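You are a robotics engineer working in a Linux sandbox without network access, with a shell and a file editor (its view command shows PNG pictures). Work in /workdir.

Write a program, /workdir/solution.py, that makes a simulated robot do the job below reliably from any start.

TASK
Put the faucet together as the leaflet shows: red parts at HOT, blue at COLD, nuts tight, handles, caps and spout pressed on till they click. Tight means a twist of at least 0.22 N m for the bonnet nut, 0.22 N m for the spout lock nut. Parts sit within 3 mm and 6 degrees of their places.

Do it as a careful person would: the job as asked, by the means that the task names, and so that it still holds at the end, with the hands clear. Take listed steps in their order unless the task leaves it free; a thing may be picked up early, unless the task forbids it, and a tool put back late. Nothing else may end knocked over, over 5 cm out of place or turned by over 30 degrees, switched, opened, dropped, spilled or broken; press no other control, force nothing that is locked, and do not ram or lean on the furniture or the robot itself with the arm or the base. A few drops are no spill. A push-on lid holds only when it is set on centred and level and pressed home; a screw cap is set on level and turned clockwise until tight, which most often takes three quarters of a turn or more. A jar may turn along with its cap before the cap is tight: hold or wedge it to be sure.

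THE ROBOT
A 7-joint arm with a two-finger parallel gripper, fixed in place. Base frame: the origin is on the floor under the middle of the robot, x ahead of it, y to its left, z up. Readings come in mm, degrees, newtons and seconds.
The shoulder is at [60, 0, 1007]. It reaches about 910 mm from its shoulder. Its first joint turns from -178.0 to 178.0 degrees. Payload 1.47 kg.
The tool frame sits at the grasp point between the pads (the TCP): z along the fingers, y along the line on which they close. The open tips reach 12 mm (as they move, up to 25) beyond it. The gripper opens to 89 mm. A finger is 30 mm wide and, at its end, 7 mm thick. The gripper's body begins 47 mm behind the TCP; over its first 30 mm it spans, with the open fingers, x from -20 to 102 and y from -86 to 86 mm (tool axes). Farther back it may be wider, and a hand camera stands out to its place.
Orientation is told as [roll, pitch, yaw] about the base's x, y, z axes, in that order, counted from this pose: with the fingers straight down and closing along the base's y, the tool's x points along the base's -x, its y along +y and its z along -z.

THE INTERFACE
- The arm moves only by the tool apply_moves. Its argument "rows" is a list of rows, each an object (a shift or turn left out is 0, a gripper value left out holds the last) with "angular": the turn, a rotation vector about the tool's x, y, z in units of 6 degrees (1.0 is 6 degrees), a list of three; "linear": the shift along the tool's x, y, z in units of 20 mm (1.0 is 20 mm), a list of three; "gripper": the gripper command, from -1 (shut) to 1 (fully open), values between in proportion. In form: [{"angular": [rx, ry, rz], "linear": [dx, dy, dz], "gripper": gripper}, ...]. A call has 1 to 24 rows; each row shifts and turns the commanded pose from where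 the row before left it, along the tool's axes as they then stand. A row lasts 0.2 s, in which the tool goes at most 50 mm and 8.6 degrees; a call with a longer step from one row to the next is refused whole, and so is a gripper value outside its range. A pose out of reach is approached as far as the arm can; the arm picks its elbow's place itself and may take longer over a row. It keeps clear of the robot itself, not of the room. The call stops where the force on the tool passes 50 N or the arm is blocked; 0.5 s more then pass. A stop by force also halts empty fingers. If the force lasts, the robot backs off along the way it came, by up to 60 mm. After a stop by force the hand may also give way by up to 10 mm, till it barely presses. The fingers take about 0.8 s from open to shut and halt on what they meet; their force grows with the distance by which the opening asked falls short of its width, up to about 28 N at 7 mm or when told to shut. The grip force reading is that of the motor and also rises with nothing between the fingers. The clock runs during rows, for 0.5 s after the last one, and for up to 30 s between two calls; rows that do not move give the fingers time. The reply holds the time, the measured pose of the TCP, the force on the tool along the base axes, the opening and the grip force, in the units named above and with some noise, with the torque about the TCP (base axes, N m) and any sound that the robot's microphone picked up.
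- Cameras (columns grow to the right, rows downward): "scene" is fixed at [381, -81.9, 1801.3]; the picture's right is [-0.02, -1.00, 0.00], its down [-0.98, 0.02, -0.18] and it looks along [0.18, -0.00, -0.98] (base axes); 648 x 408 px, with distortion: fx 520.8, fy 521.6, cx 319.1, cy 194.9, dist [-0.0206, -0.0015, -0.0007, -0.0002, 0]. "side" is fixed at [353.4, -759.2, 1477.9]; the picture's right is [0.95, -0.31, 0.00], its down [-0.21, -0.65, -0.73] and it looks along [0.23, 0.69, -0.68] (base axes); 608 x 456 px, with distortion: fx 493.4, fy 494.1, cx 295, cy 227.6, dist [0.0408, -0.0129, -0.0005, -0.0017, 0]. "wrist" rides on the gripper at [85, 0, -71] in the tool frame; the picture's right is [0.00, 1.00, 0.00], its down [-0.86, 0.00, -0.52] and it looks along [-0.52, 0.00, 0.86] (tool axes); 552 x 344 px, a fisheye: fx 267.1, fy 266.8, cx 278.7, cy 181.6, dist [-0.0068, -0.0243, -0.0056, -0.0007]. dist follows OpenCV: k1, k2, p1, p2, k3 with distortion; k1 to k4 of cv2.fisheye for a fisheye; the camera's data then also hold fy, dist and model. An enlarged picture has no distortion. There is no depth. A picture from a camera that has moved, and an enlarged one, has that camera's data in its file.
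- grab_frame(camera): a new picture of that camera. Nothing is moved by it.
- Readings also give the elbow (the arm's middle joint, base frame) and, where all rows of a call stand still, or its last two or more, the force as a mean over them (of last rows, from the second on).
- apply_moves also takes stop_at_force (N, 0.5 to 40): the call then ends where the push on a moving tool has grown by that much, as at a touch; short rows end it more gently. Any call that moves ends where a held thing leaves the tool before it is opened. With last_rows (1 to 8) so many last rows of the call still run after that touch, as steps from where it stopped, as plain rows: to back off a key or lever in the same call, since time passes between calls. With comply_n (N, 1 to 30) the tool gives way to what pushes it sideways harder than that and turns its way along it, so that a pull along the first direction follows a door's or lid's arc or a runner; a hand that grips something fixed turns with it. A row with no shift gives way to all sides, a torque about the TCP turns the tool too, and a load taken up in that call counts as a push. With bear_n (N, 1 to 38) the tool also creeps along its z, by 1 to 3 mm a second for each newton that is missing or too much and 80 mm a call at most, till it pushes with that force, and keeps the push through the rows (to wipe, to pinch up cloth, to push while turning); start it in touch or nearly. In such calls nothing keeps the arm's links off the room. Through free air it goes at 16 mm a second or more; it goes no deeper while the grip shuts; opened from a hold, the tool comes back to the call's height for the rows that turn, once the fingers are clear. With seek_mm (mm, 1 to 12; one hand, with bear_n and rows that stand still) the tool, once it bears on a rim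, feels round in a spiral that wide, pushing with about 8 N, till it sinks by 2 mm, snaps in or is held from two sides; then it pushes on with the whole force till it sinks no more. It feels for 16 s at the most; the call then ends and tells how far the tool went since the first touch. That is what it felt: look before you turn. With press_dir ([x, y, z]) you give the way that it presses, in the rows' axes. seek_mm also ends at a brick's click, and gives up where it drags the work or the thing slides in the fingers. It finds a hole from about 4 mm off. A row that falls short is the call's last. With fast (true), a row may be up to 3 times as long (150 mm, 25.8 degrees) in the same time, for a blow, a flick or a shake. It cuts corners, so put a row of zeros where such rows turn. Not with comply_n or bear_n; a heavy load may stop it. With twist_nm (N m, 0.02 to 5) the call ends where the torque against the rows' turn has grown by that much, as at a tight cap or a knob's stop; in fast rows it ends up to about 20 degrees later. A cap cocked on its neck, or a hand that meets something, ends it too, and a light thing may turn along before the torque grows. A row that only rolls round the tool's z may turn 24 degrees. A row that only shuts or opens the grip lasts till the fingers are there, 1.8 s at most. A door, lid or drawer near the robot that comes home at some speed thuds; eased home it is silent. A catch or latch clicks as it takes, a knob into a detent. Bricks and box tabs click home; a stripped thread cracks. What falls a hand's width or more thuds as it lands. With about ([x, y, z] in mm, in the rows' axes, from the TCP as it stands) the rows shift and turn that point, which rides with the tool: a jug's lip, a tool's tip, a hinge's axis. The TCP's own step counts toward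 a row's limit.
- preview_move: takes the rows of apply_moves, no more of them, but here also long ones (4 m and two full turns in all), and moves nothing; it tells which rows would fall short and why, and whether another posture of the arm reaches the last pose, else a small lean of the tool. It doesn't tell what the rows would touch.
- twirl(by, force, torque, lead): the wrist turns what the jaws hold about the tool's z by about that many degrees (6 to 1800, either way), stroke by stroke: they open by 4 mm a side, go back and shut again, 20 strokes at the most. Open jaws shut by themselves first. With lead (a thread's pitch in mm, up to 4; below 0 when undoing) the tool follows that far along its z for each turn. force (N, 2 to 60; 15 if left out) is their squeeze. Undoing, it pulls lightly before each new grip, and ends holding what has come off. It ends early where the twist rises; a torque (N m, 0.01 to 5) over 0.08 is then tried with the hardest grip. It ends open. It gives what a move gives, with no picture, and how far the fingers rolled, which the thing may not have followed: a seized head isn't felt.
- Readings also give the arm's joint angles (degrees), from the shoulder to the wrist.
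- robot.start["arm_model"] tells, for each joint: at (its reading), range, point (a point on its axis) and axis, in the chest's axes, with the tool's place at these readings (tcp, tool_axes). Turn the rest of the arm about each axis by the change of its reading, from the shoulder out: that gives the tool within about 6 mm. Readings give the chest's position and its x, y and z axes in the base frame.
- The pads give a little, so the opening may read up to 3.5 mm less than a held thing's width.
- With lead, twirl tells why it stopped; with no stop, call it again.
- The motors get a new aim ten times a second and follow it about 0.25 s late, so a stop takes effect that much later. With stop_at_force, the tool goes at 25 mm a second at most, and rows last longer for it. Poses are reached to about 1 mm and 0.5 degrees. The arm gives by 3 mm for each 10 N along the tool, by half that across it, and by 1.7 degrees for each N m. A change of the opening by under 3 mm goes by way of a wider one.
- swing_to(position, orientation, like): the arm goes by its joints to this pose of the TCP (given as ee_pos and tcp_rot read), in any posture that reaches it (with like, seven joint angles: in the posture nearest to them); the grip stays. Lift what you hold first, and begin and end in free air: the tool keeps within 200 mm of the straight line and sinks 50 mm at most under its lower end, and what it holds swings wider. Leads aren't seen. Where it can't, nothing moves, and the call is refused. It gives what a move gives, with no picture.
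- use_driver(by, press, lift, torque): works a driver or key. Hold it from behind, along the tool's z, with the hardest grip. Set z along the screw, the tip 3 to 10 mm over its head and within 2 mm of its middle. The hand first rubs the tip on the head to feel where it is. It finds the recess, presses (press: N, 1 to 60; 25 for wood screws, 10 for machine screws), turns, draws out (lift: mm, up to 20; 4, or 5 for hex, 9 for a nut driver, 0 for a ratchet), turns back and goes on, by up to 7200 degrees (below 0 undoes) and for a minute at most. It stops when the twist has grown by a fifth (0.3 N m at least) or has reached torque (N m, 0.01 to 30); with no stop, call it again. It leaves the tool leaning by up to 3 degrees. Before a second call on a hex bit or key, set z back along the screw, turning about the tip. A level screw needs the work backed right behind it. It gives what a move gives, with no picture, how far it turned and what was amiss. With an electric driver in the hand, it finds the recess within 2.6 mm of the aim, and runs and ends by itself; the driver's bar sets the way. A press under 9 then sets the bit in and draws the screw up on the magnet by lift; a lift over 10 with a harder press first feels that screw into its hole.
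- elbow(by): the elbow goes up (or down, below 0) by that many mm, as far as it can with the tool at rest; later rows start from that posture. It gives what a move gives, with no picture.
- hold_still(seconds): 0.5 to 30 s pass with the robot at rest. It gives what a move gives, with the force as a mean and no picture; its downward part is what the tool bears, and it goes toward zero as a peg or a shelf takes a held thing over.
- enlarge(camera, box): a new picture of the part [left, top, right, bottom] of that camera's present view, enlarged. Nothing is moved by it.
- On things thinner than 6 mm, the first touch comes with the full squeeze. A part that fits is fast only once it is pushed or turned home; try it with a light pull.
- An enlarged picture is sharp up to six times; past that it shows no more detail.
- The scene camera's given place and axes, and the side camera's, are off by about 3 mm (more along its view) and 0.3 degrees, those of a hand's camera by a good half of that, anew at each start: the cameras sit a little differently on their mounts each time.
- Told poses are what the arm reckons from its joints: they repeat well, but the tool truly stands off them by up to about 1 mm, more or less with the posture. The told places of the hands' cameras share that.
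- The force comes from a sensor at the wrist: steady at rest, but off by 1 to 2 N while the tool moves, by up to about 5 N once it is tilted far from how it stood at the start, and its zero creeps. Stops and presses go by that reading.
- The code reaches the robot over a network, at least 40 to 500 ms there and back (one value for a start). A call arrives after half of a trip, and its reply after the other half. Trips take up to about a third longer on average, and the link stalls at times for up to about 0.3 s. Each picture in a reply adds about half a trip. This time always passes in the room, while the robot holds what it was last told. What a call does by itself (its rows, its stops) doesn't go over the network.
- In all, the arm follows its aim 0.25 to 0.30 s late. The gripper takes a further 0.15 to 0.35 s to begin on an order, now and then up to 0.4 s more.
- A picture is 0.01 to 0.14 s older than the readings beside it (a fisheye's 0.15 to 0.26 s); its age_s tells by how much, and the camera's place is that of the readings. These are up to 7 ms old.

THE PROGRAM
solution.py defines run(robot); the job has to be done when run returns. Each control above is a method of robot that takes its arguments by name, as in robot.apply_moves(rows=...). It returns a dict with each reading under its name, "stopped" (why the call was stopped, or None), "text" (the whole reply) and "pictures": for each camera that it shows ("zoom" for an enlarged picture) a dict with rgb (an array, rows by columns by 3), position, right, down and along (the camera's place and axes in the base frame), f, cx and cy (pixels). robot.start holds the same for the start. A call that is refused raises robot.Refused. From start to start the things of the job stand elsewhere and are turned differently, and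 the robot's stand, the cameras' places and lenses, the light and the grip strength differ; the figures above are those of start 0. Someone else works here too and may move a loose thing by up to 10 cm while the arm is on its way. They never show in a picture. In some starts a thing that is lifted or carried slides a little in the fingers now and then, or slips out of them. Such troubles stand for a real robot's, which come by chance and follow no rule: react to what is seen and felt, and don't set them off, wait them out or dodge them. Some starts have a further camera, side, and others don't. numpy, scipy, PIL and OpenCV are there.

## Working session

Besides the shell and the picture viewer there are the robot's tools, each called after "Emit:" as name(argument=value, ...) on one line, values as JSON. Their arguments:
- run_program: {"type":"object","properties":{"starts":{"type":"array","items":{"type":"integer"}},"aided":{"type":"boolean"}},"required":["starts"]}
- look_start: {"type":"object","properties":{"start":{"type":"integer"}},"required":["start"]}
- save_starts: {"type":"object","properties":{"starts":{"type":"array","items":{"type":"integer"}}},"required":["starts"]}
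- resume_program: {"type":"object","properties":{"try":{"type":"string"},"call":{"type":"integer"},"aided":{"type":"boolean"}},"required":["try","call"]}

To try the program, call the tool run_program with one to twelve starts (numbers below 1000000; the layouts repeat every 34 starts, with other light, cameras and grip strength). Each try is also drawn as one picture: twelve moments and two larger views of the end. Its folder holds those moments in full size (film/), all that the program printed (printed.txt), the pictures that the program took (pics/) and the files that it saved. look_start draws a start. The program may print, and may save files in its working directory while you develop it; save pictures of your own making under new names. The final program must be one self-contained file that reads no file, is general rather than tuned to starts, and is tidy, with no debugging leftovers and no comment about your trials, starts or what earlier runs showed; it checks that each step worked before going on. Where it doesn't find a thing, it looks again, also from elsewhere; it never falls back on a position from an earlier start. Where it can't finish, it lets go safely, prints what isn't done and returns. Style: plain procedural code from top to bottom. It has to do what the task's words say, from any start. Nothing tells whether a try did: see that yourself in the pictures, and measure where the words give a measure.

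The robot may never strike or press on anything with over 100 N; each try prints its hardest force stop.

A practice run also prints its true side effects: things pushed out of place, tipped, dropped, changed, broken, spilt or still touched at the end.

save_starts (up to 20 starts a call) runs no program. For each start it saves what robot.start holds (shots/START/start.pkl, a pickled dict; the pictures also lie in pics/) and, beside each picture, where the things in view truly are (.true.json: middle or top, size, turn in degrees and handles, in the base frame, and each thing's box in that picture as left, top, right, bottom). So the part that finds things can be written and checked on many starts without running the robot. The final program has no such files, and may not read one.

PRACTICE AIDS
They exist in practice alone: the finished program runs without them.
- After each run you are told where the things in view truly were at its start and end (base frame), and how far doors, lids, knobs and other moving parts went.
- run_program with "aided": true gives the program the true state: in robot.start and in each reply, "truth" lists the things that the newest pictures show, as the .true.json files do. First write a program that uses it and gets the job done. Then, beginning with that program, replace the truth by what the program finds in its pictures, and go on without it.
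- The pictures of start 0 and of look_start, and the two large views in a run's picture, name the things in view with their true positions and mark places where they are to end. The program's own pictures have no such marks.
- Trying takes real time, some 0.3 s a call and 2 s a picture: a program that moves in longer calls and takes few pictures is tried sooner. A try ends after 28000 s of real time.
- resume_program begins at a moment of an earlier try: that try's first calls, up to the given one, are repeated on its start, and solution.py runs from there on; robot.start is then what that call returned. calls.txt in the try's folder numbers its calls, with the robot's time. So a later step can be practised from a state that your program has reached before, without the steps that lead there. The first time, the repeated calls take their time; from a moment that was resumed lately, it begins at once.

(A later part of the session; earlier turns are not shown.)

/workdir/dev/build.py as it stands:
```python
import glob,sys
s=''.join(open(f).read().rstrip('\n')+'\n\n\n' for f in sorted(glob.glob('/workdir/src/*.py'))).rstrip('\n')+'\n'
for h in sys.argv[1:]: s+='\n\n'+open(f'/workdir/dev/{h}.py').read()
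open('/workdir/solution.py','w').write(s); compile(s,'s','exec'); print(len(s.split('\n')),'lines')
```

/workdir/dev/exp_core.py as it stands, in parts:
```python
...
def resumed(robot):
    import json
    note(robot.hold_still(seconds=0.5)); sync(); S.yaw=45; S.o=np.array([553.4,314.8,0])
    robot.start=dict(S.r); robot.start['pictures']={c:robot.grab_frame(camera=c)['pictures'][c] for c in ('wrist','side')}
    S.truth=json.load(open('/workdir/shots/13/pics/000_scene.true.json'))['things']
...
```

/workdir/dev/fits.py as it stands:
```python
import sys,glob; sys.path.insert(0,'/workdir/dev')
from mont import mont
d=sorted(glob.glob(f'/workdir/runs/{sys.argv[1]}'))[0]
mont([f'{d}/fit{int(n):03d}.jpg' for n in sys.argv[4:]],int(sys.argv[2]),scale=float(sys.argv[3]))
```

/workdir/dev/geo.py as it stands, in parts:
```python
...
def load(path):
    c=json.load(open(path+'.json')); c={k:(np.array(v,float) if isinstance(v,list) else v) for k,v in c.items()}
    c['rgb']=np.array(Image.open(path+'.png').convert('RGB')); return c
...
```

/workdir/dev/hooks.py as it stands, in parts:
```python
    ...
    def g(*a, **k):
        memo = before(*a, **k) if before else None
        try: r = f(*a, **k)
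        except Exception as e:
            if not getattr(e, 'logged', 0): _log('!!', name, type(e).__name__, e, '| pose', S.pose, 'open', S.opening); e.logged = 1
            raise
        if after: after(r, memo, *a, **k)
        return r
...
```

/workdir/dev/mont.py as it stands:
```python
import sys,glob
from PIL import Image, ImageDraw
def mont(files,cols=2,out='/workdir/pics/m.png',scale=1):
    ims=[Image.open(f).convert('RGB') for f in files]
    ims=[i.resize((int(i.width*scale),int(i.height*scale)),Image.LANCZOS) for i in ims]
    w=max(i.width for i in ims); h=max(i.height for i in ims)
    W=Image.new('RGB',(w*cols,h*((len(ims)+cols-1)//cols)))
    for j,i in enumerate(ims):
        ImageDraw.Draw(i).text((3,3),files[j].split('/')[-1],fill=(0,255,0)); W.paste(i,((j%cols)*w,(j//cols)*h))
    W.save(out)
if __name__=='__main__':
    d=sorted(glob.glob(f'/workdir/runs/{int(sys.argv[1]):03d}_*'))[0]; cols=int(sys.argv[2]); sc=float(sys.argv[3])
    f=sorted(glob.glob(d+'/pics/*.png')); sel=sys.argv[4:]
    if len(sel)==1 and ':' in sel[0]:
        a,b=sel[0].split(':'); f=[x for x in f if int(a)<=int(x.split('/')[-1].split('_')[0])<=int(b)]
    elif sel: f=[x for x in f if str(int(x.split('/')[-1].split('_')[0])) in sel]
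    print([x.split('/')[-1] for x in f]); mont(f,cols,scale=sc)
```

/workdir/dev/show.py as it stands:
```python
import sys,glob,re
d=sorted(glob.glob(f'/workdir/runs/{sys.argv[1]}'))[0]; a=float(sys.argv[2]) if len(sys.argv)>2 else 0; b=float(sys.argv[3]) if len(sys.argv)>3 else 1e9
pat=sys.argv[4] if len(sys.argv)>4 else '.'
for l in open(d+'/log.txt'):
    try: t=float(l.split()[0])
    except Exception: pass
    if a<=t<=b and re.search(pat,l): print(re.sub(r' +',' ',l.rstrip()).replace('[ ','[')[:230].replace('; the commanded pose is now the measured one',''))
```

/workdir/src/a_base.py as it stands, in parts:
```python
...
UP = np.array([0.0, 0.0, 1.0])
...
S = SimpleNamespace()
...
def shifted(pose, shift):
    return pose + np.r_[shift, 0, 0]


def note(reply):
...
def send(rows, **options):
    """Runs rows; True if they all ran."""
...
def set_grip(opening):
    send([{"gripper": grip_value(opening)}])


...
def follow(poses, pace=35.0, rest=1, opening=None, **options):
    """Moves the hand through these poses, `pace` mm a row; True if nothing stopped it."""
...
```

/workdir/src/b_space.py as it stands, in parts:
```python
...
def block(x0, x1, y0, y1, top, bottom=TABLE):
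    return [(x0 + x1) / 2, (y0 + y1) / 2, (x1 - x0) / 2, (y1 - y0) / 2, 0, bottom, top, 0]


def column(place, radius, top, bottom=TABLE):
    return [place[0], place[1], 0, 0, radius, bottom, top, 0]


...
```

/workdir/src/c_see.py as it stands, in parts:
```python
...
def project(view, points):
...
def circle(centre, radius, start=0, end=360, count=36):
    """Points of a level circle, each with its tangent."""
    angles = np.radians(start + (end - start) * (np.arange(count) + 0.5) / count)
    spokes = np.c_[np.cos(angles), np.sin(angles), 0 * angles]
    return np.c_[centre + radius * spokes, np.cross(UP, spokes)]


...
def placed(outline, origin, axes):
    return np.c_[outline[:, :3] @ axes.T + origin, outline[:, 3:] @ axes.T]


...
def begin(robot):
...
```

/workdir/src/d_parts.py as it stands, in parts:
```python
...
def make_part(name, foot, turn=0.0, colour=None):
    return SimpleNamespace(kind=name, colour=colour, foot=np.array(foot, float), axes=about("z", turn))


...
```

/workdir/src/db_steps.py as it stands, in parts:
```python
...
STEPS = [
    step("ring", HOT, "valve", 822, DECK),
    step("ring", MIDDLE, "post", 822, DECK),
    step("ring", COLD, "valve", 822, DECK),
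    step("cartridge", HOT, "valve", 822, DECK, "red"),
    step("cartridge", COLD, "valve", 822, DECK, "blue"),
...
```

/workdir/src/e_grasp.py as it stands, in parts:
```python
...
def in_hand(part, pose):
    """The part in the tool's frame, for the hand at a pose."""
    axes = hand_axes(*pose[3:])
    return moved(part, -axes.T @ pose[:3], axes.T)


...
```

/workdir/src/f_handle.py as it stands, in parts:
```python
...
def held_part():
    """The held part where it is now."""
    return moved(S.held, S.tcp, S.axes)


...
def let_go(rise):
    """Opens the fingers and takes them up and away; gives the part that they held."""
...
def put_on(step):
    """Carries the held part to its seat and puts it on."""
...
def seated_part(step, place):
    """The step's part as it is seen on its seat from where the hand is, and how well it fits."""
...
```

Emit:
run_program(starts=[1,4])

```text
start 1: the program ran to its end; ended at 608 s after 187 calls; force stops 1, the hardest at 50 N; side effects: none; picture: runs/022_start1/film.png
truly, at the start (base frame, mm): base ring middle [413.0, 325.0, 744.0], turned 40.0 degrees; base ring middle [521.0, 208.0, 744.0], turned -51.0 degrees; base ring middle [774.0, 96.0, 744.0], turned -7.0 degrees; red cartridge middle [455.0, 578.0, 771.0], turned -14.0 degrees; tall trim bell middle [340.0, 445.0, 757.0], turned -37.0 degrees; blue cartridge middle [505.0, 467.0, 771.0], turned -27.0 degrees; tall trim bell middle [659.0, 78.0, 757.0], turned 40.0 degrees; low spout collar middle [608.0, 234.0, 751.0], turned 43.0 degrees; lift rod middle [527.0, 569.0, 805.0], turned -45.0 degrees; bonnet nut middle [446.0, 251.0, 751.0], turned -32.0 degrees; cross handle middle [455.0, 401.0, 753.0], turned -43.0 degrees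; red index cap middle [497.0, 325.0, 747.0], turned -69.0 degrees; bonnet nut middle [566.0, 149.0, 751.0], turned 166.0 degrees; cross handle middle [706.0, 159.0, 753.0], turned 93.0 degrees; blue index cap middle [647.0, 195.0, 747.0], turned -38.0 degrees; spout lock nut middle [559.0, 311.0, 746.0], turned -9.0 degrees
truly, at the end (base frame, mm): base ring middle [589.0, 421.0, 802.0], turned 36.0 degrees; base ring middle [662.0, 351.0, 802.0], turned 50.0 degrees; base ring middle [733.0, 278.0, 802.0], turned 9.0 degrees; red cartridge middle [589.0, 422.0, 829.0], turned -32.0 degrees; tall trim bell middle [340.0, 445.0, 757.0], turned -37.0 degrees; blue cartridge middle [732.0, 279.0, 829.0], turned 82.0 degrees; tall trim bell middle [659.0, 78.0, 757.0], turned 40.0 degrees; low spout collar middle [608.0, 234.0, 751.0], turned 43.0 degrees; lift rod middle [527.0, 569.0, 805.0], turned -45.0 degrees; bonnet nut middle [589.0, 422.0, 823.0], turned -44.0 degrees; cross handle middle [455.0, 401.0, 753.0], turned -43.0 degrees; red index cap middle [497.0, 325.0, 747.0], turned -69.0 degrees; bonnet nut middle [733.0, 278.0, 823.0], turned -88.0 degrees; cross handle middle [706.0, 159.0, 753.0], turned 93.0 degrees; blue index cap middle [647.0, 195.0, 747.0], turned -38.0 degrees; spout lock nut middle [661.0, 350.0, 816.0], turned -161.0 degrees
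lock nut on the middle post: the lock nut did not get tight
CRASH Trouble('the arm was stopped on its way')

start 4: the program ran to its end; ended at 930 s after 334 calls; force stops 0; side effects: faucet spout is still touched; picture: runs/022_start4/film.png
truly, at the start (base frame, mm): base ring middle [233.0, 319.0, 744.0], turned -168.0 degrees; base ring middle [436.0, 240.0, 744.0], turned 45.0 degrees; base ring middle [579.0, -8.0, 744.0], turned -89.0 degrees; red cartridge middle [388.0, 482.0, 771.0], turned 110.0 degrees; tall trim bell middle [179.0, 426.0, 757.0], turned 29.0 degrees; blue cartridge middle [293.0, 557.0, 771.0], turned 145.0 degrees; tall trim bell middle [509.0, 79.0, 757.0], turned -42.0 degrees; low spout collar middle [665.0, 233.0, 751.0], turned -16.0 degrees; lift rod middle [385.0, 569.0, 805.0], turned -45.0 degrees; bonnet nut middle [285.0, 255.0, 751.0], turned -146.0 degrees; cross handle middle [279.0, 392.0, 753.0], turned -37.0 degrees; red index cap middle [365.0, 306.0, 747.0], turned -50.0 degrees; bonnet nut middle [389.0, 169.0, 751.0], turned 46.0 degrees; cross handle middle [628.0, 72.0, 753.0], turned 155.0 degrees; blue index cap middle [498.0, 206.0, 747.0], turned 105.0 degrees; spout lock nut middle [351.0, 222.0, 746.0], turned -121.0 degrees
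truly, at the end (base frame, mm): base ring middle [520.0, 349.0, 802.0], turned 169.0 degrees; base ring middle [448.0, 422.0, 802.0], turned 60.0 degrees; base ring middle [591.0, 278.0, 802.0], turned -60.0 degrees; red cartridge middle [447.0, 422.0, 829.0], turned 103.0 degrees; tall trim bell middle [448.0, 422.0, 823.0], turned 2.0 degrees; blue cartridge middle [591.0, 278.0, 829.0], turned 104.0 degrees; tall trim bell middle [592.0, 278.0, 823.0], turned -25.0 degrees; low spout collar middle [520.0, 350.0, 817.0], turned 0.0 degrees; lift rod middle [546.0, 376.0, 813.0], turned -67.0 degrees; bonnet nut middle [448.0, 422.0, 823.0], turned -170.0 degrees; cross handle middle [448.0, 422.0, 859.0], turned -45.0 degrees; red index cap middle [448.0, 422.0, 874.0], turned -46.0 degrees; bonnet nut middle [592.0, 278.0, 823.0], turned 27.0 degrees; cross handle middle [592.0, 278.0, 859.0], turned 135.0 degrees; blue index cap middle [592.0, 278.0, 874.0], turned 108.0 degrees; spout lock nut middle [520.0, 350.0, 812.0], turned -133.0 degrees
bonnet nut at HOT: the bonnet nut is not in the fingers
spout on the middle post: the spout could not be lifted
CRASH IndexError('list index out of range')
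```

```bash
cd /workdir; python3 dev/show.py 022_start1 200 9999 | cut -c1-225| tail -48; echo; python3 dev/show.py 022_start4 740 9999 | cut -c1-215| tail -52
```

```text
 348 lower 11 gap 22.0 F [0.2 0.2 0.7] xy [0.9 -101.7]
 350 lower 3 gap 21.9 F [0.1 0.3 1.2] xy [0. -101.7]
 354 ~ ['the tool went since the first touch: [-1.4, 0.2, -24.9]', 'stopped in row 4: it sank and bears again, or is held from two sides'] F [0.4 -0.5 1. ] open 35.6 pose [-3.2 -95.1 846
 357 lower 3 gap -3.0 F [0.6 0. 0.7] xy [-0.4 -100.5]
 373 settle miss [0.6 0. -0. 0.1 0.1] pose [-1.5 -100. 847.5 -22.5 4. ]
 442 ~ ['fingers rolled: 1060.0', 'strokes: 7'] F [-0.1 -0.2 0. ] open 53.3 pose [-1.9 -100.2 847.1 -182.8 -3.1]
 466 ~ ['fingers rolled: 40.0', 'strokes: 2', 'stopped: the twist at the wrist rose to the torque asked for'] F [-0.1 -0.2 -0.2] open 52.6 pose [-2.2 -99.6 847.1 1.7 2.5]
 468 fit 25 seated_part bonnet nut at [0. -100.9 810.7] d [0.4 -0.4 -1.3] rot [0. 0. 0.] share 0.94 n 49
 468 == STEP lock nut on the middle post real 352 calls 135
 468 pick lock nut [-99.8 45.6 740. ] pose [-103.9 46.7 769.5 -15. 12. ] side 0 slack 14
 471 fit 26 look_closely lock nut at [-99.1 45.2 740. ] d [-0.4 -0.3 0. ] rot [0. 0. 0.] share 0.96 n 56
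 478 picked open 35.6 grip 27.6 held [-2.4 0. 29.7] j [24.8, 32.0, 7.1, 112.5, -9.4, 24.2, 8.7]
 483 fit 27 measure_hold lock nut at [-1.2 0.5 872. ] d [-0.3 -0.3 0.3] rot [0. -0.2 -0. ] share 0.95 n 56
 488 settle miss [-0. -0. 0.2 0.2 -0. ] pose [-3.6 0.8 853.5 -16.7 12. ]
 490 lower 4 gap -0.6 F [0.1 0.1 0.9] xy [0.4 0.7]
 498 settle miss [0.1 -0.3 3. -0.3 -0.1] pose [0.4 0.7 841.7 -14.8 0. ]
 565 ~ ['fingers rolled: 1060.0', 'strokes: 7'] F [-0.4 -0.1 0. ] open 53.3 pose [-1.2 1.4 843.1 -174.9 0.1]
 602 ~ ['fingers rolled: 132.0', 'strokes: 2', 'stopped: the grip shut on nothing'] F [-0.6 0.1 1.5] open 16.9 pose [-0.6 2.5 846.1 -113.7 0.9]
 604 !! install Trouble the lock nut did not get tight | pose [-0.8 2.5 846.1 -113.5 0.7] open 16.9
 608 ~ ['stopped in row 2: the force on the tool passed its limit at 50 N (the readings are from after the stop)'] F [-0.6 -1.1 3.7] open 57.6 pose [-3.5 2.9 857.7 -113.3 0.7]
 608 !! survey Trouble the arm was stopped on its way | pose [-3.5 2.9 857.7 -113.3 0.7] open 57.6
 608 CRASH y", line 1258, in install
 tighten(step, part)
 ~~~~~~~^^^^^^^^^^^^
 File "solution.py", line 1195, in tighten
 raise Trouble(f"the {step.kind} did not get tight")
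<run_path>.Trouble: the lock nut did not get tight
During handling of the above exception, another exception occurred:
Traceback (most recent call last):
 File "solution.py", line 1353, in run
 try: _run(robot)
 ~~~~^^^^^^^
 File "solution.py", line 1293, in run
 survey()
 ~~~~~~^^
 File "solution.py", line 1310, in g
 try: r = f(*a, **k)
 ~^^^^^^^^^
 File "solution.py", line 846, in survey
 look_at(middle, 350)
 ~~~~~~~^^^^^^^^^^^^^
 File "solution.py", line 408, in look_at
 travel(pose, WIDE_OPEN)
 ~~~~~~^^^^^^^^^^^^^^^^^
 File "solution.py", line 298, in travel
 raise Trouble("the arm was stopped on its way")
<run_path>.Trouble: the arm was stopped on its way
 608 END real 429 calls 156 fitted 7

 845 settle miss [0.6 -0.3 0.2 -0.3 -0.1] pose [-0.1 100.1 906.3 -13. 0.5]
 847 lower 4 gap 2.0 F [-0.4 -0.7 1.2] xy [0.4 101.4]
 849 ~ ['heard: snap'] F [0. -1. 0.6] open 17.2 pose [0.8 100.2 900.2 -13.4 0.3]
 849 lower 11 gap 0.4 F [0. -1. 0.6] xy [0.8 101.7] click
 851 lower 3 gap 0.3 F [-0.1 -1.2 0.7] xy [0.7 101.7] click
 854 fit 54 seated_part cap at [0.7 101.7 867.6] d [0. -0. 0.6] rot [0. 0. 0.] share 1.00 n 40
 854 == STEP blue cap at COLD real 612 calls 235
 854 pick cap [-117.1 -86.7 740. ] pose [-117.1 -86.7 773. -45. 0. ] side 0 slack 14
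 857 fit 55 look_closely cap at [-116.7 -87.2 740. ] d [0.5 0.5 0. ] rot [0. 0. 0.] share 1.00 n 40
 864 picked open 17.2 grip 27.5 held [0.2 0. 33.4] j [33.7, 21.2, -8.3, 125.2, 5.4, 33.8, 21.2]
 870 fit 56 measure_hold cap at [1.3 -100.3 885.6] d [0.7 -1.3 0.1] rot [0. -0.6 0. ] share 1.00 n 35
 874 settle miss [-0.3 -0.1 0.3 -0.1 0.2] pose [-1.8 -101.7 907. -42.3 0.6]
 876 lower 4 gap 1.2 F [-0.4 -1.1 1.6] xy [0.6 -101.9]
 878 lower 11 gap 0.8 F [-0.4 -1.2 8.4] xy [1. -101.8]
 879 ~ ['heard: snap'] F [0.2 -1.6 0.8] open 16.8 pose [-0.6 -102.2 900.6 -42.4 0.9]
 879 lower 3 gap 0.1 F [0.2 -1.6 0.8] xy [1.4 -102.1] click
 882 fit 57 seated_part cap at [1.1 -102. 868. ] d [-0.3 0.1 1. ] rot [0. 0. 0.] share 1.00 n 40
 882 == STEP rod in its hole real 632 calls 250
 882 pick rod [59.8 250.2 744. ] pose [59.8 250.2 872.5 15. 0. ] side 0 slack 14
 886 fit 58 look_closely rod at [60.3 250.3 744. ] d [-0.5 0.1 0. ] rot [0. 0. 0.] share 0.87 n 70
 893 picked open 14.5 grip 28.0 held [0.2 0. 128.3] j [55.0, 42.9, 8.2, 71.1, -6.1, 66.6, 3.5]
 905 fit 59 measure_hold rod at [39. 1.2 811. ] d [-0.6 -1.7 -0.1] rot [-0. -0.3 0. ] share 0.90 n 68
 910 settle miss [1. -0.3 -0.3 0.1 -0.1] pose [37.9 -1.7 927.7 -7.4 0.1]
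 914 lower 4 gap 0.3 F [-0.2 -1.1 0.2] xy [38.8 -0.1]
 917 fit 60 seated_part rod at [38.5 -0.1 752.9] d [-0.3 -0.1 0.9] rot [0. 0. 0.] share 0.72 n 72
 917 == STEP spout on the middle post real 657 calls 264
 917 pick spout [55.1 -249.6 748. ] pose [38.6 -249.6 865.9 -0.3 24. ] side 0 slack 14
 920 fit 61 look_closely spout at [54.9 -249.5 748. ] d [-0.1 0.1 0. ] rot [0. 0. 0.1] share 0.99 n 88
 926 picked open 20.8 grip 28.1 held [-32.5 0. 114.8] j [10.4, 36.1, 5.3, 91.0, 16.2, 33.1, -42.7]
 927 !! install Trouble the spout could not be lifted | pose [38. -250. 867.1 -0.1 24.1] open 20.8
 930 CRASH File "solution.py", line 1079, in lift
 raise Trouble(f"the {S.held.kind} could not be lifted")
<run_path>.Trouble: the spout could not be lifted
During handling of the above exception, another exception occurred:
Traceback (most recent call last):
 File "solution.py", line 1353, in run
 try: _run(robot)
 ~~~~^^^^^^^
 File "solution.py", line 1292, in run
 back_off()
 ~~~~~~~~^^
 File "solution.py", line 1270, in back_off
 set_down()
 ~~~~~~~~^^
 File "solution.py", line 1220, in set_down
 for place in free_spots(held_part())[:60]:
 ~~~~~~~~~~^^^^^^^^^^^^^
 File "solution.py", line 1213, in free_spots
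 free = np.minimum(sideways(*spots[:, :2].T, solids()).min(axis=1) - KINDS[part.kind].bulk[0][0], 35)
 ~~~~~~~~~~~~~~~~~~~~~^^^
IndexError: list index out of range
 930 END real 666 calls 271 fitted 16
```

```bash
cd /workdir; python3 dev/show.py 022_start1 0 350 '~|lower|settle|STEP|hold|!!' | cut -c1-205| tail -22; echo; python3 dev/show.py 022_start4 0 9999 '~|settle|STEP|!!' | cut -c1-150| sed -n 12,40p; tail -12 runs/022_start4/calls.txt | cut -c1-260; grep -n twirl runs/022_start1/calls.txt | cut -c1-250
```

```text
 148 fit 13 measure_hold cartridge at [0.2 101. 835.2] d [0.1 0.5 0.2] rot [-0. -0.9 0. ] share 0.91 n 70
 151 settle miss [-0. -0.1 0.8 -0.2 0.3] pose [0.2 102.3 885. -2.3 0.8]
 154 lower 4 gap 0.2 F [0.1 0.2 0.5] xy [1.3 101.8]
 157 == STEP blue cartridge at COLD real 139 calls 69
 173 fit 17 measure_hold cartridge at [2.3 -103.7 834.9] d [-2.3 0.7 0.8] rot [0. -0.9 0. ] share 0.90 n 80
 178 settle miss [0.4 -0.3 -0.6 0.3 0.1] pose [-2.1 -98. 887.1 110.9 -11.2]
 179 lower 4 gap 22.1 F [-0.2 0.5 0.2] xy [0.3 -100.9]
 186 lower 11 gap -0.4 F [-1.5 3.2 2.7] xy [-0.5 -100.7]
 187 lower 3 gap -0.2 F [-0.6 1.4 0.2] xy [-0.8 -100.8]
 190 == STEP bonnet nut at HOT real 165 calls 86
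 209 fit 21 measure_hold bonnet nut at [-0. 101.2 873.6] d [-0.4 0.1 0.3] rot [0. -1.2 0. ] share 0.86 n 72
 214 settle miss [-0.7 0.1 1.1 0.3 -0.1] pose [-0.4 101.8 873. -9.5 1.3]
 216 lower 4 gap -1.1 F [1.5 1.8 0.2] xy [-0.1 102.3]
 225 settle miss [-0.1 0. 0.9 -0.3 0.1] pose [-0.1 102.3 846.5 -6.5 0. ]
 294 ~ ['fingers rolled: 1070.0', 'strokes: 7'] F [0.1 0.2 -0.2] open 54.0 pose [-1.3 102.9 845.6 -176.6 -0.1]
 318 ~ ['fingers rolled: 41.0', 'strokes: 2', 'stopped: the twist at the wrist rose to the torque asked for'] F [-0. 0.3 0. ] open 54.4 pose [-1.8 103.3 845.4 -42.8 0.8]
 319 == STEP bonnet nut at COLD real 250 calls 106
 338 fit 24 measure_hold bonnet nut at [0.5 -102.5 873.9] d [-1.6 0.8 0.4] rot [-0. 0.5 -0. ] share 0.89 n 72
 343 settle miss [-0.7 0. 0.1 0.1 -0.4] pose [-2.7 -96.7 876.6 111.2 -12.5]
 345 lower 4 gap 24.8 F [0. 0. 0.6] xy [0.4 -101.8]
 348 lower 11 gap 22.0 F [0.2 0.2 0.7] xy [0.9 -101.7]
 350 lower 3 gap 21.9 F [0.1 0.3 1.2] xy [0. -101.7]

 191 !! take Trouble the bonnet nut is not in the fingers | pose [-233.4 99. 769.3 0.1 -0.1] open 0.0
 209 == STEP bonnet nut at HOT real 181 calls 90
 233 settle miss [-0.5 0.6 0.4 -0.1 0.2] pose [-0. 99.6 874.1 -33.9 1.4]
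 246 settle miss [-0. 0.2 0.4 -0. -0.2] pose [-0.4 102.4 846.5 2.6 0. ]
 315 ~ ['fingers rolled: 1060.0', 'strokes: 7'] F [0.1 -0.5 0.4] open 53.2 pose [-0.9 100.3 843.3 -157.5 -0.5]
 339 ~ ['fingers rolled: 40.0', 'strokes: 2', 'stopped: the twist at the wrist rose to the torque asked for'] F [0.1 -0.6 0.3] open 52.5 pose [-1.1 10
 340 == STEP bonnet nut at COLD real 272 calls 111
 363 settle miss [-0.1 0.2 2. 0.1 0.1] pose [-0.4 -103. 873.9 -14.9 1. ]
 380 settle miss [-0.4 -0.9 0.3 -0.1 0.1] pose [-0.6 -101.2 846.5 -17.2 0. ]
 450 ~ ['fingers rolled: 1080.0', 'strokes: 7'] F [0. -0.8 0.8] open 53.2 pose [-0.9 -102.5 841.5 162.1 0. ]
 472 ~ ['fingers rolled: 10.0', 'strokes: 2', 'stopped: the twist at the wrist rose to the torque asked for'] F [0.2 -0.8 0.5] open 52.5 pose [-1.2 -1
 474 == STEP lock nut on the middle post real 371 calls 134
 498 settle miss [0.9 0.8 -0.7 0.2 0.1] pose [-0.7 -1.3 851. -15.5 0.9]
 510 settle miss [0.1 0. 0.4 -0.3 0.1] pose [0.4 0.2 841.7 -7.5 0. ]
 579 ~ ['fingers rolled: 1090.0', 'strokes: 7'] F [0.2 -1.1 0.3] open 53.5 pose [-0.7 -1.2 838.8 162. 0. ]
 645 ~ ['fingers rolled: 900.0', 'strokes: 6'] F [-0.2 -1.1 0.4] open 53.2 pose [-0.5 -1.4 836.6 161.7 0.2]
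 672 ~ ['fingers rolled: 132.0', 'strokes: 3', 'stopped: the twist at the wrist rose to the torque asked for'] F [0. -1. 0.4] open 52.0 pose [-0. -0.8
 673 == STEP bell at HOT real 484 calls 157
 700 settle miss [0.1 0.1 2.7 -0.4 0.3] pose [1.6 100.4 873.7 3.1 -0.1]
 707 == STEP bell at COLD real 510 calls 169
 732 settle miss [-0.3 0.1 0.5 0. 0. ] pose [-0.7 -103.1 874.6 -12.7 0.5]
 738 == STEP collar on the middle post real 532 calls 183
 765 settle miss [0.7 -0.4 0.1 -0.1 -0.3] pose [-0.3 3.6 876.2 91.3 -12. ]
 772 == STEP handle at HOT real 560 calls 197
 791 settle miss [0.2 0.2 3.1 -0.2 -0.3] pose [0.5 101.5 890.3 45.2 -0.2]
 793 ~ ['heard: snap'] F [1.1 0.4 -1.5] open 46.5 pose [1.1 101.9 875.2 45. -0.7]
 796 == STEP handle at COLD real 574 calls 207
 819 settle miss [-0.2 0. 1.1 -0.1 -0.4] pose [-1.2 -102.8 890.5 -45. -0.5]
 822 ~ ['heard: snap'] F [1.4 -2.4 -1.8] open 42.8 pose [-0.3 -102.9 875.3 -45.1 -0.5]
323 914.0 s apply_moves
324 915.4 s apply_moves
325 917.1 s apply_moves
326 917.4 s enlarge
327 920.3 s apply_moves
328 920.5 s enlarge
329 923.4 s apply_moves
330 924.3 s apply_moves
331 925.8 s apply_moves
332 927.2 s apply_moves
333 928.9 s hold_still
334 930.4 s apply_moves
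129:129 293.6 s twirl
130:130 317.7 s twirl
161:161 441.9 s twirl
162:162 466.2 s twirl
182:182 565.4 s twirl
183:183 602.2 s twirl
```

```bash
cd /workdir; cat > dev/mkresume.py <<'E'
"""python3 dev/mkresume.py RUN body.py -> dev/resumed.py"""
import sys,pickle,re,numpy as np
d=pickle.load(open(f'/workdir/runs/{sys.argv[1]}/fits.pkl','rb'))
log=open(f'/workdir/runs/{sys.argv[1]}/log.txt').read()
mount=re.search(r'mount (\[.*\])',log).group(1)
s=f'''
def _restore(robot):
    begin(robot)
    S.origin, S.frame, S.mount = np.array({d['origin'].tolist()}), np.array({d['frame'].tolist()}), np.array({mount})
    note(S.reply)
def _stands(rod=(60,250), spout=(55,-250)):
    x, y = rod
    S.stands = [block(x - 130, x + 19, y - 22.5, y + 22.5, 763), block(x - 17, x + 18, y - 17, y + 17, 791), column(spout, 24, 748), column(spout, 9, 771)]
    S.rack_holes = np.array([[x-50, y, 744], [x-105, y, 744.]])
def _fitted(n):
    S.fitted = [make_part(s.kind, np.r_[s.place, s.tight or s.seat], colour=s.colour) for s in STEPS[:n]]
def _F(): return S.frame.T @ S.reply['ft_force'], (S.frame.T @ S.reply['ft_torque']).round(2).tolist()
'''+open(sys.argv[2]).read()
open('/workdir/dev/resumed.py','w').write(s)
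E
cat > /tmp/b.py <<'E'
def _run(robot):
    _restore(robot)
    print('rest', _F(), S.pose)
    for k in range(5):
        follow([shifted(S.pose, 1.5*UP)], rest=3)
        print('up', _F(), S.pose, S.opening)
    for k in range(3):
        r = follow([shifted(S.pose, 8*UP)], 2, rest=3, comply_n=1, stop_at_force=20)
        print('comply', r, _F(), S.pose, S.opening, S.reply['stopped'])
E
python3 dev/mkresume.py 022_start4 /tmp/b.py; python3 dev/build.py hooks resumed
```

```text
1381 lines
```

Emit:
resume_program(try="022_start4", call=331)

```text
start 4: the program ran to its end; ended at 942 s after 10 calls; force stops 0; side effects: faucet spout is still touched; picture: runs/023_start4/film.png
truly, at the start (base frame, mm): base ring middle [233.0, 319.0, 744.0], turned -168.0 degrees; base ring middle [436.0, 240.0, 744.0], turned 45.0 degrees; base ring middle [579.0, -8.0, 744.0], turned -89.0 degrees; red cartridge middle [388.0, 482.0, 771.0], turned 110.0 degrees; tall trim bell middle [179.0, 426.0, 757.0], turned 29.0 degrees; blue cartridge middle [293.0, 557.0, 771.0], turned 145.0 degrees; tall trim bell middle [509.0, 79.0, 757.0], turned -42.0 degrees; low spout collar middle [665.0, 233.0, 751.0], turned -16.0 degrees; lift rod middle [385.0, 569.0, 805.0], turned -45.0 degrees; bonnet nut middle [285.0, 255.0, 751.0], turned -146.0 degrees; cross handle middle [279.0, 392.0, 753.0], turned -37.0 degrees; red index cap middle [365.0, 306.0, 747.0], turned -50.0 degrees; bonnet nut middle [389.0, 169.0, 751.0], turned 46.0 degrees; cross handle middle [628.0, 72.0, 753.0], turned 155.0 degrees; blue index cap middle [498.0, 206.0, 747.0], turned 105.0 degrees; spout lock nut middle [351.0, 222.0, 746.0], turned -121.0 degrees
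truly, at the end (base frame, mm): base ring middle [520.0, 349.0, 802.0], turned 169.0 degrees; base ring middle [448.0, 422.0, 802.0], turned 60.0 degrees; base ring middle [591.0, 278.0, 802.0], turned -60.0 degrees; red cartridge middle [447.0, 422.0, 829.0], turned 103.0 degrees; tall trim bell middle [448.0, 422.0, 823.0], turned 2.0 degrees; blue cartridge middle [591.0, 278.0, 829.0], turned 104.0 degrees; tall trim bell middle [592.0, 278.0, 823.0], turned -25.0 degrees; low spout collar middle [520.0, 350.0, 817.0], turned 0.0 degrees; lift rod middle [546.0, 376.0, 813.0], turned -67.0 degrees; bonnet nut middle [448.0, 422.0, 823.0], turned -170.0 degrees; cross handle middle [448.0, 422.0, 859.0], turned -45.0 degrees; red index cap middle [448.0, 422.0, 874.0], turned -46.0 degrees; bonnet nut middle [592.0, 278.0, 823.0], turned 27.0 degrees; cross handle middle [592.0, 278.0, 859.0], turned 135.0 degrees; blue index cap middle [592.0, 278.0, 874.0], turned 108.0 degrees; spout lock nut middle [520.0, 350.0, 812.0], turned -133.0 degrees
rest (array([-0.3, -3.7,  0.2]), [0.05, -0.05, 0.03]) [  38.4 -249.8  867.2   -0.3   24.1]
up (array([ 1.4, -4.4, -1.7]), [-0.08, -0.23, 0.01]) [  38.4 -249.8  867.2   -0.3   24. ] 20.8
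up (array([ 1.8, -4.7, -3. ]), [-0.09, -0.23, 0.0]) [  38.3 -249.9  867.2   -0.4   24. ] 20.8
up (array([ 1.6, -5.3, -5.3]), [-0.13, -0.17, -0.02]) [  38.  -250.6  867.2   -0.1   23.9] 20.8
up (array([ 1.9, -5.3, -5.8]), [-0.12, -0.16, -0.02]) [  38.  -250.6  867.3   -0.1   23.7] 20.8
up (array([ 3.3, -6.3, -7.8]), [-0.01, -0.13, -0.01]) [  38.1 -250.   867.5   -0.3   23.5] 20.8
comply True (array([-1.9,  0.5, -0.8]), [0.11, -0.08, 0.03]) [  39.8 -256.2  879.1    0.4   22.7] 21.2 None
comply True (array([-4.2,  2.1, -1.7]), [0.24, 0.04, 0.2]) [  40.5 -255.6  880.3    0.5   22.1] 20.8 None
comply True (array([-0.9, -2.9, -2.2]), [0.09, -0.09, 0.08]) [  38.8 -255.9  887.1    0.9   24.3] 20.8 None
```

```bash
cd /workdir; cat > /tmp/b.py <<'E'
def _run(robot):
    _restore(robot); _stands(); _fitted(16)
    part = make_part('spout', [54.9, -249.5, 748], 0.1)
    send([{}]*2); F0 = _F()[0]
    print('rest', _F(), S.pose)
    pose = S.pose; set_grip(0); S.held, S.width = in_hand(part, pose), 21
    send([{}]*2); print('shut', _F(), S.pose)
    for k in range(12):
        F = _F()[0] - F0
        follow([shifted(S.pose, np.r_[0.2 * F[:2], 0 if k < 3 else 3])], rest=2)
        print('up', _F(), S.pose, S.opening)
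    follow([shifted(S.pose, 10*UP)], rest=2); print('free', _F(), S.pose)
    try: put_on(STEPS[16])
    except Trouble as e: print(e)
    print('on', _F(), S.pose, held_part().foot)
    p = let_go(45); seated_part(STEPS[16], p.foot[:2])
E
python3 dev/mkresume.py 022_start4 /tmp/b.py; python3 dev/build.py hooks resumed
```

```text
1388 lines
```

Emit:
resume_program(try="022_start4", call=330)

```text
start 4: the program ran to its end; ended at 1096 s after 72 calls; force stops 0; side effects: none; picture: runs/024_start4/film.png
truly, at the start (base frame, mm): base ring middle [233.0, 319.0, 744.0], turned -168.0 degrees; base ring middle [436.0, 240.0, 744.0], turned 45.0 degrees; base ring middle [579.0, -8.0, 744.0], turned -89.0 degrees; red cartridge middle [388.0, 482.0, 771.0], turned 110.0 degrees; tall trim bell middle [179.0, 426.0, 757.0], turned 29.0 degrees; blue cartridge middle [293.0, 557.0, 771.0], turned 145.0 degrees; tall trim bell middle [509.0, 79.0, 757.0], turned -42.0 degrees; low spout collar middle [665.0, 233.0, 751.0], turned -16.0 degrees; lift rod middle [385.0, 569.0, 805.0], turned -45.0 degrees; bonnet nut middle [285.0, 255.0, 751.0], turned -146.0 degrees; cross handle middle [279.0, 392.0, 753.0], turned -37.0 degrees; red index cap middle [365.0, 306.0, 747.0], turned -50.0 degrees; bonnet nut middle [389.0, 169.0, 751.0], turned 46.0 degrees; cross handle middle [628.0, 72.0, 753.0], turned 155.0 degrees; blue index cap middle [498.0, 206.0, 747.0], turned 105.0 degrees; spout lock nut middle [351.0, 222.0, 746.0], turned -121.0 degrees
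truly, at the end (base frame, mm): base ring middle [520.0, 349.0, 802.0], turned 169.0 degrees; base ring middle [448.0, 422.0, 802.0], turned 60.0 degrees; base ring middle [591.0, 278.0, 802.0], turned -60.0 degrees; red cartridge middle [447.0, 422.0, 829.0], turned 103.0 degrees; tall trim bell middle [448.0, 422.0, 823.0], turned 2.0 degrees; blue cartridge middle [591.0, 278.0, 829.0], turned 104.0 degrees; tall trim bell middle [592.0, 278.0, 823.0], turned -25.0 degrees; low spout collar middle [520.0, 351.0, 817.0], turned 1.0 degrees; lift rod middle [546.0, 376.0, 813.0], turned -67.0 degrees; bonnet nut middle [448.0, 422.0, 823.0], turned -170.0 degrees; cross handle middle [448.0, 422.0, 859.0], turned -45.0 degrees; red index cap middle [448.0, 422.0, 874.0], turned -46.0 degrees; bonnet nut middle [592.0, 278.0, 823.0], turned 27.0 degrees; cross handle middle [592.0, 278.0, 859.0], turned 135.0 degrees; blue index cap middle [592.0, 278.0, 874.0], turned 108.0 degrees; spout lock nut middle [520.0, 350.0, 812.0], turned -133.0 degrees
rest (array([-0.4, -1.3,  0.1]), [0.18, -0.05, 0.07]) [  38.4 -249.1  866.7   -0.2   24.1]
shut (array([-0.6, -3.9,  0.5]), [0.06, -0.07, 0.03]) [  38.3 -250.   867.    -0.3   24.1]
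up (array([-0.7, -2.7,  1.8]), [0.07, -0.17, 0.07]) [  38.4 -250.3  867.    -0.2   24. ] 20.8
up (array([-0.1, -2.8,  2.5]), [0.13, -0.2, 0.08]) [  38.4 -250.4  866.9   -0.3   24. ] 20.8
up (array([-0.4, -2.9,  2.9]), [0.13, -0.18, 0.07]) [  38.3 -250.4  866.9   -0.3   24. ] 20.8
up (array([-0.2, -2.6, -2.9]), [0.07, -0.13, 0.06]) [  38.3 -250.6  867.    -0.3   23.8] 20.8
up (array([-1.5, -1.5, -2.6]), [0.14, -0.08, 0.06]) [  38.5 -250.9  871.4   -0.3   23.7] 20.8
up (array([-1. , -1.1, -2.5]), [0.13, -0.12, 0.06]) [  38.4 -250.9  874.3   -0.2   23.8] 20.8
up (array([-1. , -1.3, -2.8]), [0.18, -0.18, 0.07]) [  38.4 -250.8  877.8   -0.2   23.8] 20.8
up (array([-0.7, -1.3, -2.4]), [0.16, -0.13, 0.07]) [  37.9 -251.6  880.2   -0.2   23.8] 20.8
up (array([-1.1, -1. , -2.6]), [0.33, -0.1, 0.1]) [  38.1 -250.9  883.7   -0.2   24. ] 20.8
up (array([-1.2, -1.3, -2.5]), [0.27, -0.1, 0.09]) [  37.9 -250.9  886.7   -0.3   24. ] 20.8
up (array([-0.6, -0.8, -2.9]), [0.23, -0.16, 0.07]) [  37.4 -250.9  888.9   -0.2   24.1] 20.8
up (array([-0.8, -1.7, -2.1]), [0.15, -0.09, 0.07]) [  37.6 -251.2  892.    -0.3   23.9] 20.8
free (array([-1.1, -1.3, -2.7]), [0.18, -0.19, 0.07]) [  37.5 -250.6  902.9   -0.3   24.2]
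the spout did not go on
on (array([-1. , -1.1, -2.6]), [0.17, -0.2, -0.01]) [-10.6  -0.3 996.5  -0.5   4.9] [ -0.3   0.2 871.8]
```

```bash
cd /workdir; python3 dev/show.py 024_start4 | cut -c1-200; python3 dev/fits.py 024_start4 2 1 1 2 3 4 2>&1 | tail -1; ls runs/024_start4/fit*
```

```text
 956 fit 1 measure_hold spout at [-2. -0.2 872.2] d [-0.4 -0.5 0. ] rot [0. 0. -0.] share 0.49 n 37
 956 fit 2 measure_hold spout at [-2.6 -0.5 869.1] d [-1. -0.2 -0.1] rot [-0. -0.2 0. ] share 0.43 n 35
 956 fit 3 measure_hold spout at [-2.7 0.3 865.9] d [-1.1 -1. 0.1] rot [-0. -0.1 0. ] share 0.67 n 36
 956 fit 4 measure_hold spout at [-3.8 -0.1 863.1] d [-2.1 -0.6 -0.6] rot [-0. -0.8 0. ] share 0.49 n 37
 956 fit 5 measure_hold spout at [10.2 -0.5 872.1] d [-1.2 -0.2 -0.6] rot [-0. -0.8 0. ] share 0.59 n 37
 956 fit 6 measure_hold spout at [-14.1 -1.2 870.6] d [0.9 0.6 0.3] rot [0. 0.3 -0. ] share 0.47 n 34
 956 fit 7 measure_hold spout at [27.3 0.1 874.5] d [3. -0.9 0.2] rot [0. 0.9 -0. ] share 0.70 n 46
 956 fit 8 measure_hold spout at [-27.6 1.1 870.7] d [0.6 -1.7 0.2] rot [-0. 0.2 -0. ] share 0.57 n 30
 961 settle miss [-0.4 -0.1 0.1 -0. -0.1] pose [-9.8 -0.5 984. -0.3 7.2]
 964 lower 4 gap -4.4 F [-1.5 -1.3 -1.1] xy [-0.8 -0.4]
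 965 lower 11 gap -4.4 F [-2.1 -1.5 0. ] xy [-0.3 -0.3]
 966 lower 3 gap -4.4 F [-2. -1.4 0.5] xy [-0.3 -0.2]
 981 ~ ['the tool went since the first touch: [2.8, -5.6, -34.2]', 'stopped in row 4: it sank and bears again, or is held from two sides'] F [-1. -1. -2.2] open 20.8 pose [-11.9 -6.4 913
 990 lower 3 gap -4.4 F [-0.7 -1. -2.6] xy [-1.7 -6.2]
 991 lower 16 gap -4.5 F [-0.6 -1.2 -2.2] xy [-1.7 -6.3]
 992 lower 3 gap -5.4 F [-0.9 -1.2 -2.4] xy [-1.4 -6. ]
 995 fit 9 measure_hold spout at [2.1 -0.3 871.8] d [2.7 -0.1 0.2] rot [-0. 0.9 0. ] share 0.50 n 52
 995 fit 10 measure_hold spout at [0.3 -0.4 868.6] d [0.8 0.1 0.1] rot [-0. 0.4 0. ] share 0.42 n 52
 995 fit 11 measure_hold spout at [-0.8 -0.3 865.5] d [-0.3 -0. 0. ] rot [0. 0.1 -0. ] share 0.52 n 54
 995 fit 12 measure_hold spout at [-2.2 -0.6 862.7] d [-1.6 0.3 -0.3] rot [0. -0.7 -0. ] share 0.39 n 54
 995 fit 13 measure_hold spout at [13.8 -0.4 871.6] d [0.6 -0. -0.1] rot [-0. 0.3 0. ] share 0.46 n 61
 995 fit 14 measure_hold spout at [-15.4 -0.7 869.8] d [-0.9 0.4 -0.2] rot [0. -0.4 -0. ] share 0.43 n 42
 995 fit 15 measure_hold spout at [26.7 -0.5 873.1] d [0.1 -0.1 0.1] rot [-0. 0. 0.] share 0.47 n 59
 995 fit 16 measure_hold spout at [-29.5 -0.3 870. ] d [-1.3 0.2 -0.5] rot [0. -0.6 -0. ] share 0.38 n 39
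 1000 settle miss [0.1 0.3 0.2 -0.1 -0.1] pose [-10.5 -0.6 984. -0.3 6.3]
 1003 lower 4 gap -5.5 F [-1.1 -1.3 -2.1] xy [-0.2 1. ]
 1004 lower 11 gap -4.9 F [-0.8 -1.3 -2.3] xy [0.8 -0.2]
 1005 lower 3 gap -4.8 F [-0.8 -1.1 -2.2] xy [0.8 -0.2]
 1019 ~ ['the tool went since the first touch: [-9.1, -11.4, -45.0]'] F [-0.6 -1. -2.5] open 20.8 pose [-24.3 -1.6 867.8 0.1 0.4]
 1038 lower 3 gap -4.9 F [-0.8 -1.1 -2. ] xy [-27.9 -0.6]
 1039 lower 16 gap -5.0 F [-0.8 -0.9 -2.2] xy [-27.9 -0.6]
 1040 lower 3 gap -5.0 F [-0.8 -0.8 -2.2] xy [-27.9 -0.6]
 1043 fit 17 measure_hold spout at [4. -0.2 872.9] d [2.9 -0. 0.2] rot [-0. 1.4 0. ] share 0.56 n 52
 1043 fit 18 measure_hold spout at [1.7 -0.5 869.9] d [0.6 0.3 0. ] rot [-0. 0.4 0. ] share 0.46 n 52
 1043 fit 19 measure_hold spout at [0.3 -0.6 866.9] d [-0.8 0.5 -0.1] rot [0. -0.1 -0. ] share 0.50 n 52
 1043 fit 20 measure_hold spout at [1.2 -0.6 863.8] d [0.1 0.4 0.1] rot [-0. 0.1 0. ] share 0.55 n 53
 1043 fit 21 measure_hold spout at [12.7 -0.7 872.4] d [-2.2 0.4 0.3] rot [0. -0.8 -0. ] share 0.41 n 61
 1043 fit 22 measure_hold spout at [-10.2 -0.4 870.2] d [2.5 0.3 0.8] rot [-0. 1.3 0. ] share 0.46 n 41
 1043 fit 23 measure_hold spout at [29.5 -0.3 875.4] d [1.4 -0.1 -0.4] rot [-0. 0.9 0. ] share 0.48 n 61
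 1043 fit 24 measure_hold spout at [-26.6 -0. 870.6] d [-0. 0.1 -0.2] rot [0. -0.1 -0. ] share 0.41 n 39
 1047 settle miss [-0.2 -0.2 0.6 -0.2 0.1] pose [-10.3 -0.6 984.2 -0.3 4.9]
 1050 lower 4 gap -4.5 F [-0.6 -1.2 -2.6] xy [2.5 -0.6]
 1051 lower 11 gap -5.1 F [-1. -1.3 -2.5] xy [2.5 -0.6]
 1052 lower 3 gap -5.2 F [-0.8 -1. -2.4] xy [1.3 0.2]
 1064 ~ ['the tool went since the first touch: [-11.4, -8.2, -34.1]'] F [-0.6 -1.2 -2.6] open 20.8 pose [-24. 2. 868.8 -0.5 0.3]
 1084 lower 3 gap -4.9 F [-0.8 -1.4 -2.8] xy [-24.2 2.6]
 1085 lower 16 gap -5.1 F [-0.8 -1.2 -2.7] xy [-24.3 2.5]
 1086 lower 3 gap -5.1 F [-0.8 -1.3 -2.7] xy [-24.3 2.5]
 1096 fit 25 seated_part spout at [-0.7 0.4 827.8] d [-0.3 0.1 -0.2] rot [0. 0. 0.2] share 0.19 n 80
 1096 END real 809 calls 68 fitted 16
runs/024_start4/fit001.jpg
runs/024_start4/fit002.jpg
runs/024_start4/fit003.jpg
runs/024_start4/fit004.jpg
runs/024_start4/fit005.jpg
runs/024_start4/fit006.jpg
runs/024_start4/fit007.jpg
runs/024_start4/fit008.jpg
runs/024_start4/fit009.jpg
runs/024_start4/fit010.jpg
runs/024_start4/fit011.jpg
runs/024_start4/fit012.jpg
runs/024_start4/fit013.jpg
runs/024_start4/fit014.jpg
runs/024_start4/fit015.jpg
runs/024_start4/fit016.jpg
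runs/024_start4/fit017.jpg
runs/024_start4/fit018.jpg
runs/024_start4/fit019.jpg
runs/024_start4/fit020.jpg
runs/024_start4/fit021.jpg
runs/024_start4/fit022.jpg
runs/024_start4/fit023.jpg
runs/024_start4/fit024.jpg
runs/024_start4/fit025.jpg
runs/024_start4/fits.pkl
```

```bash
cd /workdir; cat dev/fits.py | head -30; python3 dev/fits.py 024_start4 3 0.8 1 7 25
```

```text
import sys,glob; sys.path.insert(0,'/workdir/dev')
from mont import mont
d=sorted(glob.glob(f'/workdir/runs/{sys.argv[1]}'))[0]
mont([f'{d}/fit{int(n):03d}.jpg' for n in sys.argv[4:]],int(sys.argv[2]),scale=float(sys.argv[3]))
```

View /workdir/pics/m.png

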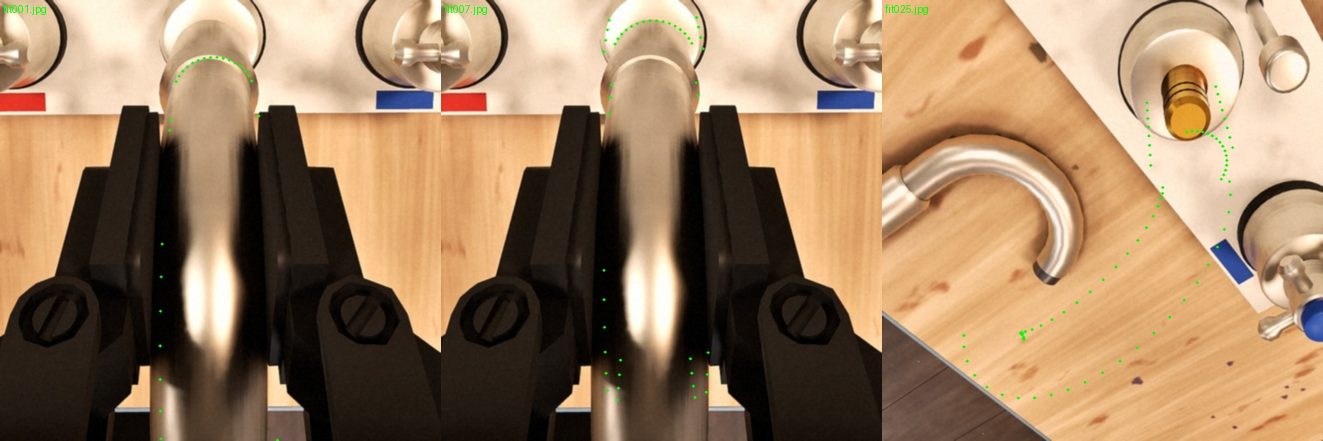

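```bash
cd /workdir; cat > dev/lib.py <<'E'
import sys,glob,pickle
sys.path.insert(0,'/workdir/dev')
exec(''.join(open(f).read()+'\n' for f in sorted(glob.glob('/workdir/src/*.py'))))
np.set_printoptions(suppress=True, linewidth=200, precision=2)
def unpack(v): return SimpleNamespace(**{**vars(v),'rgb':cv2.imdecode(v.rgb,1).astype(np.float32)})
def load_fits(run):
    d=pickle.load(open(sorted(glob.glob(f'/workdir/runs/{run}'))[0]+'/fits.pkl','rb'))
    for f in d['fits']: f['view']=unpack(f['view'])
    return {f['n']:f for f in d['fits']}
def draw(view,outlines,crop=None,scale=1,label=''):
    im=np.clip(view.rgb,0,255).astype(np.uint8); o=np.zeros(2)
    if crop is not None:
        crop=[int(max(c,0)) for c in crop]; im=im[crop[1]:crop[3],crop[0]:crop[2]]; o=np.array(crop[:2])
    im=cv2.resize(im,None,fx=scale,fy=scale,interpolation=cv2.INTER_CUBIC if scale>1 else cv2.INTER_AREA)
    for ol,c in zip(outlines,[(0,255,0),(255,0,255),(0,255,255),(255,255,0)]*20):
        for u in (project(view,ol[:,:3])-o+.5)*scale-.5:
            if np.abs(u).max()<4000: cv2.circle(im,(int(round(u[0]*8)),int(round(u[1]*8))),9,c,-1,cv2.LINE_AA,3)
    cv2.putText(im,label,(2,12),0,0.42,(0,255,0),1,cv2.LINE_AA)
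    return im
def sheet(ims,cols,path='/workdir/pics/m.png'):
    h=max(i.shape[0] for i in ims); w=max(i.shape[1] for i in ims); R=(len(ims)+cols-1)//cols
    out=np.zeros((R*h,cols*w,3),np.uint8)
    for k,i in enumerate(ims): out[k//cols*h:k//cols*h+i.shape[0],k%cols*w:k%cols*w+i.shape[1]]=i
    cv2.imwrite(path,out[...,::-1])
E
cat > /tmp/t.py <<'E'
exec(open('/workdir/dev/lib.py').read())
F=load_fits('024_start4'); f=F[1]; v=f['view']; p=f['part']; print(p.foot,v.eye,v.rgb.shape)
ol=[placed(circle([0,0,z],r,-90,90,12),p.foot,p.axes) for r,z in ((14,0),(14,60),(11.3,64))]
G=load_fits('022_start4'); g=G[61]; q=g['seen']
ol2=[placed(circle([0,0,z],r,-90,90,12),q.foot,q.axes) for r,z in ((14,0),(14,60),(11.3,64))]
c=project(g['view'],q.foot+[0,0,40]); print(g['view'].eye-q.foot,c)
sheet([draw(v,[],(190,0,360,170),2.6),draw(v,ol,(190,0,360,170),2.6),draw(g['view'],ol2,np.r_[c-70,c+70],3)],3)
E
python3 /tmp/t.py
```

```text
[ -1.67  -0.67 872.36] [  33.79    1.18 1087.11] (552, 552, 3)
[ 34.88   1.5  262.71] [287.72 104.46]
```

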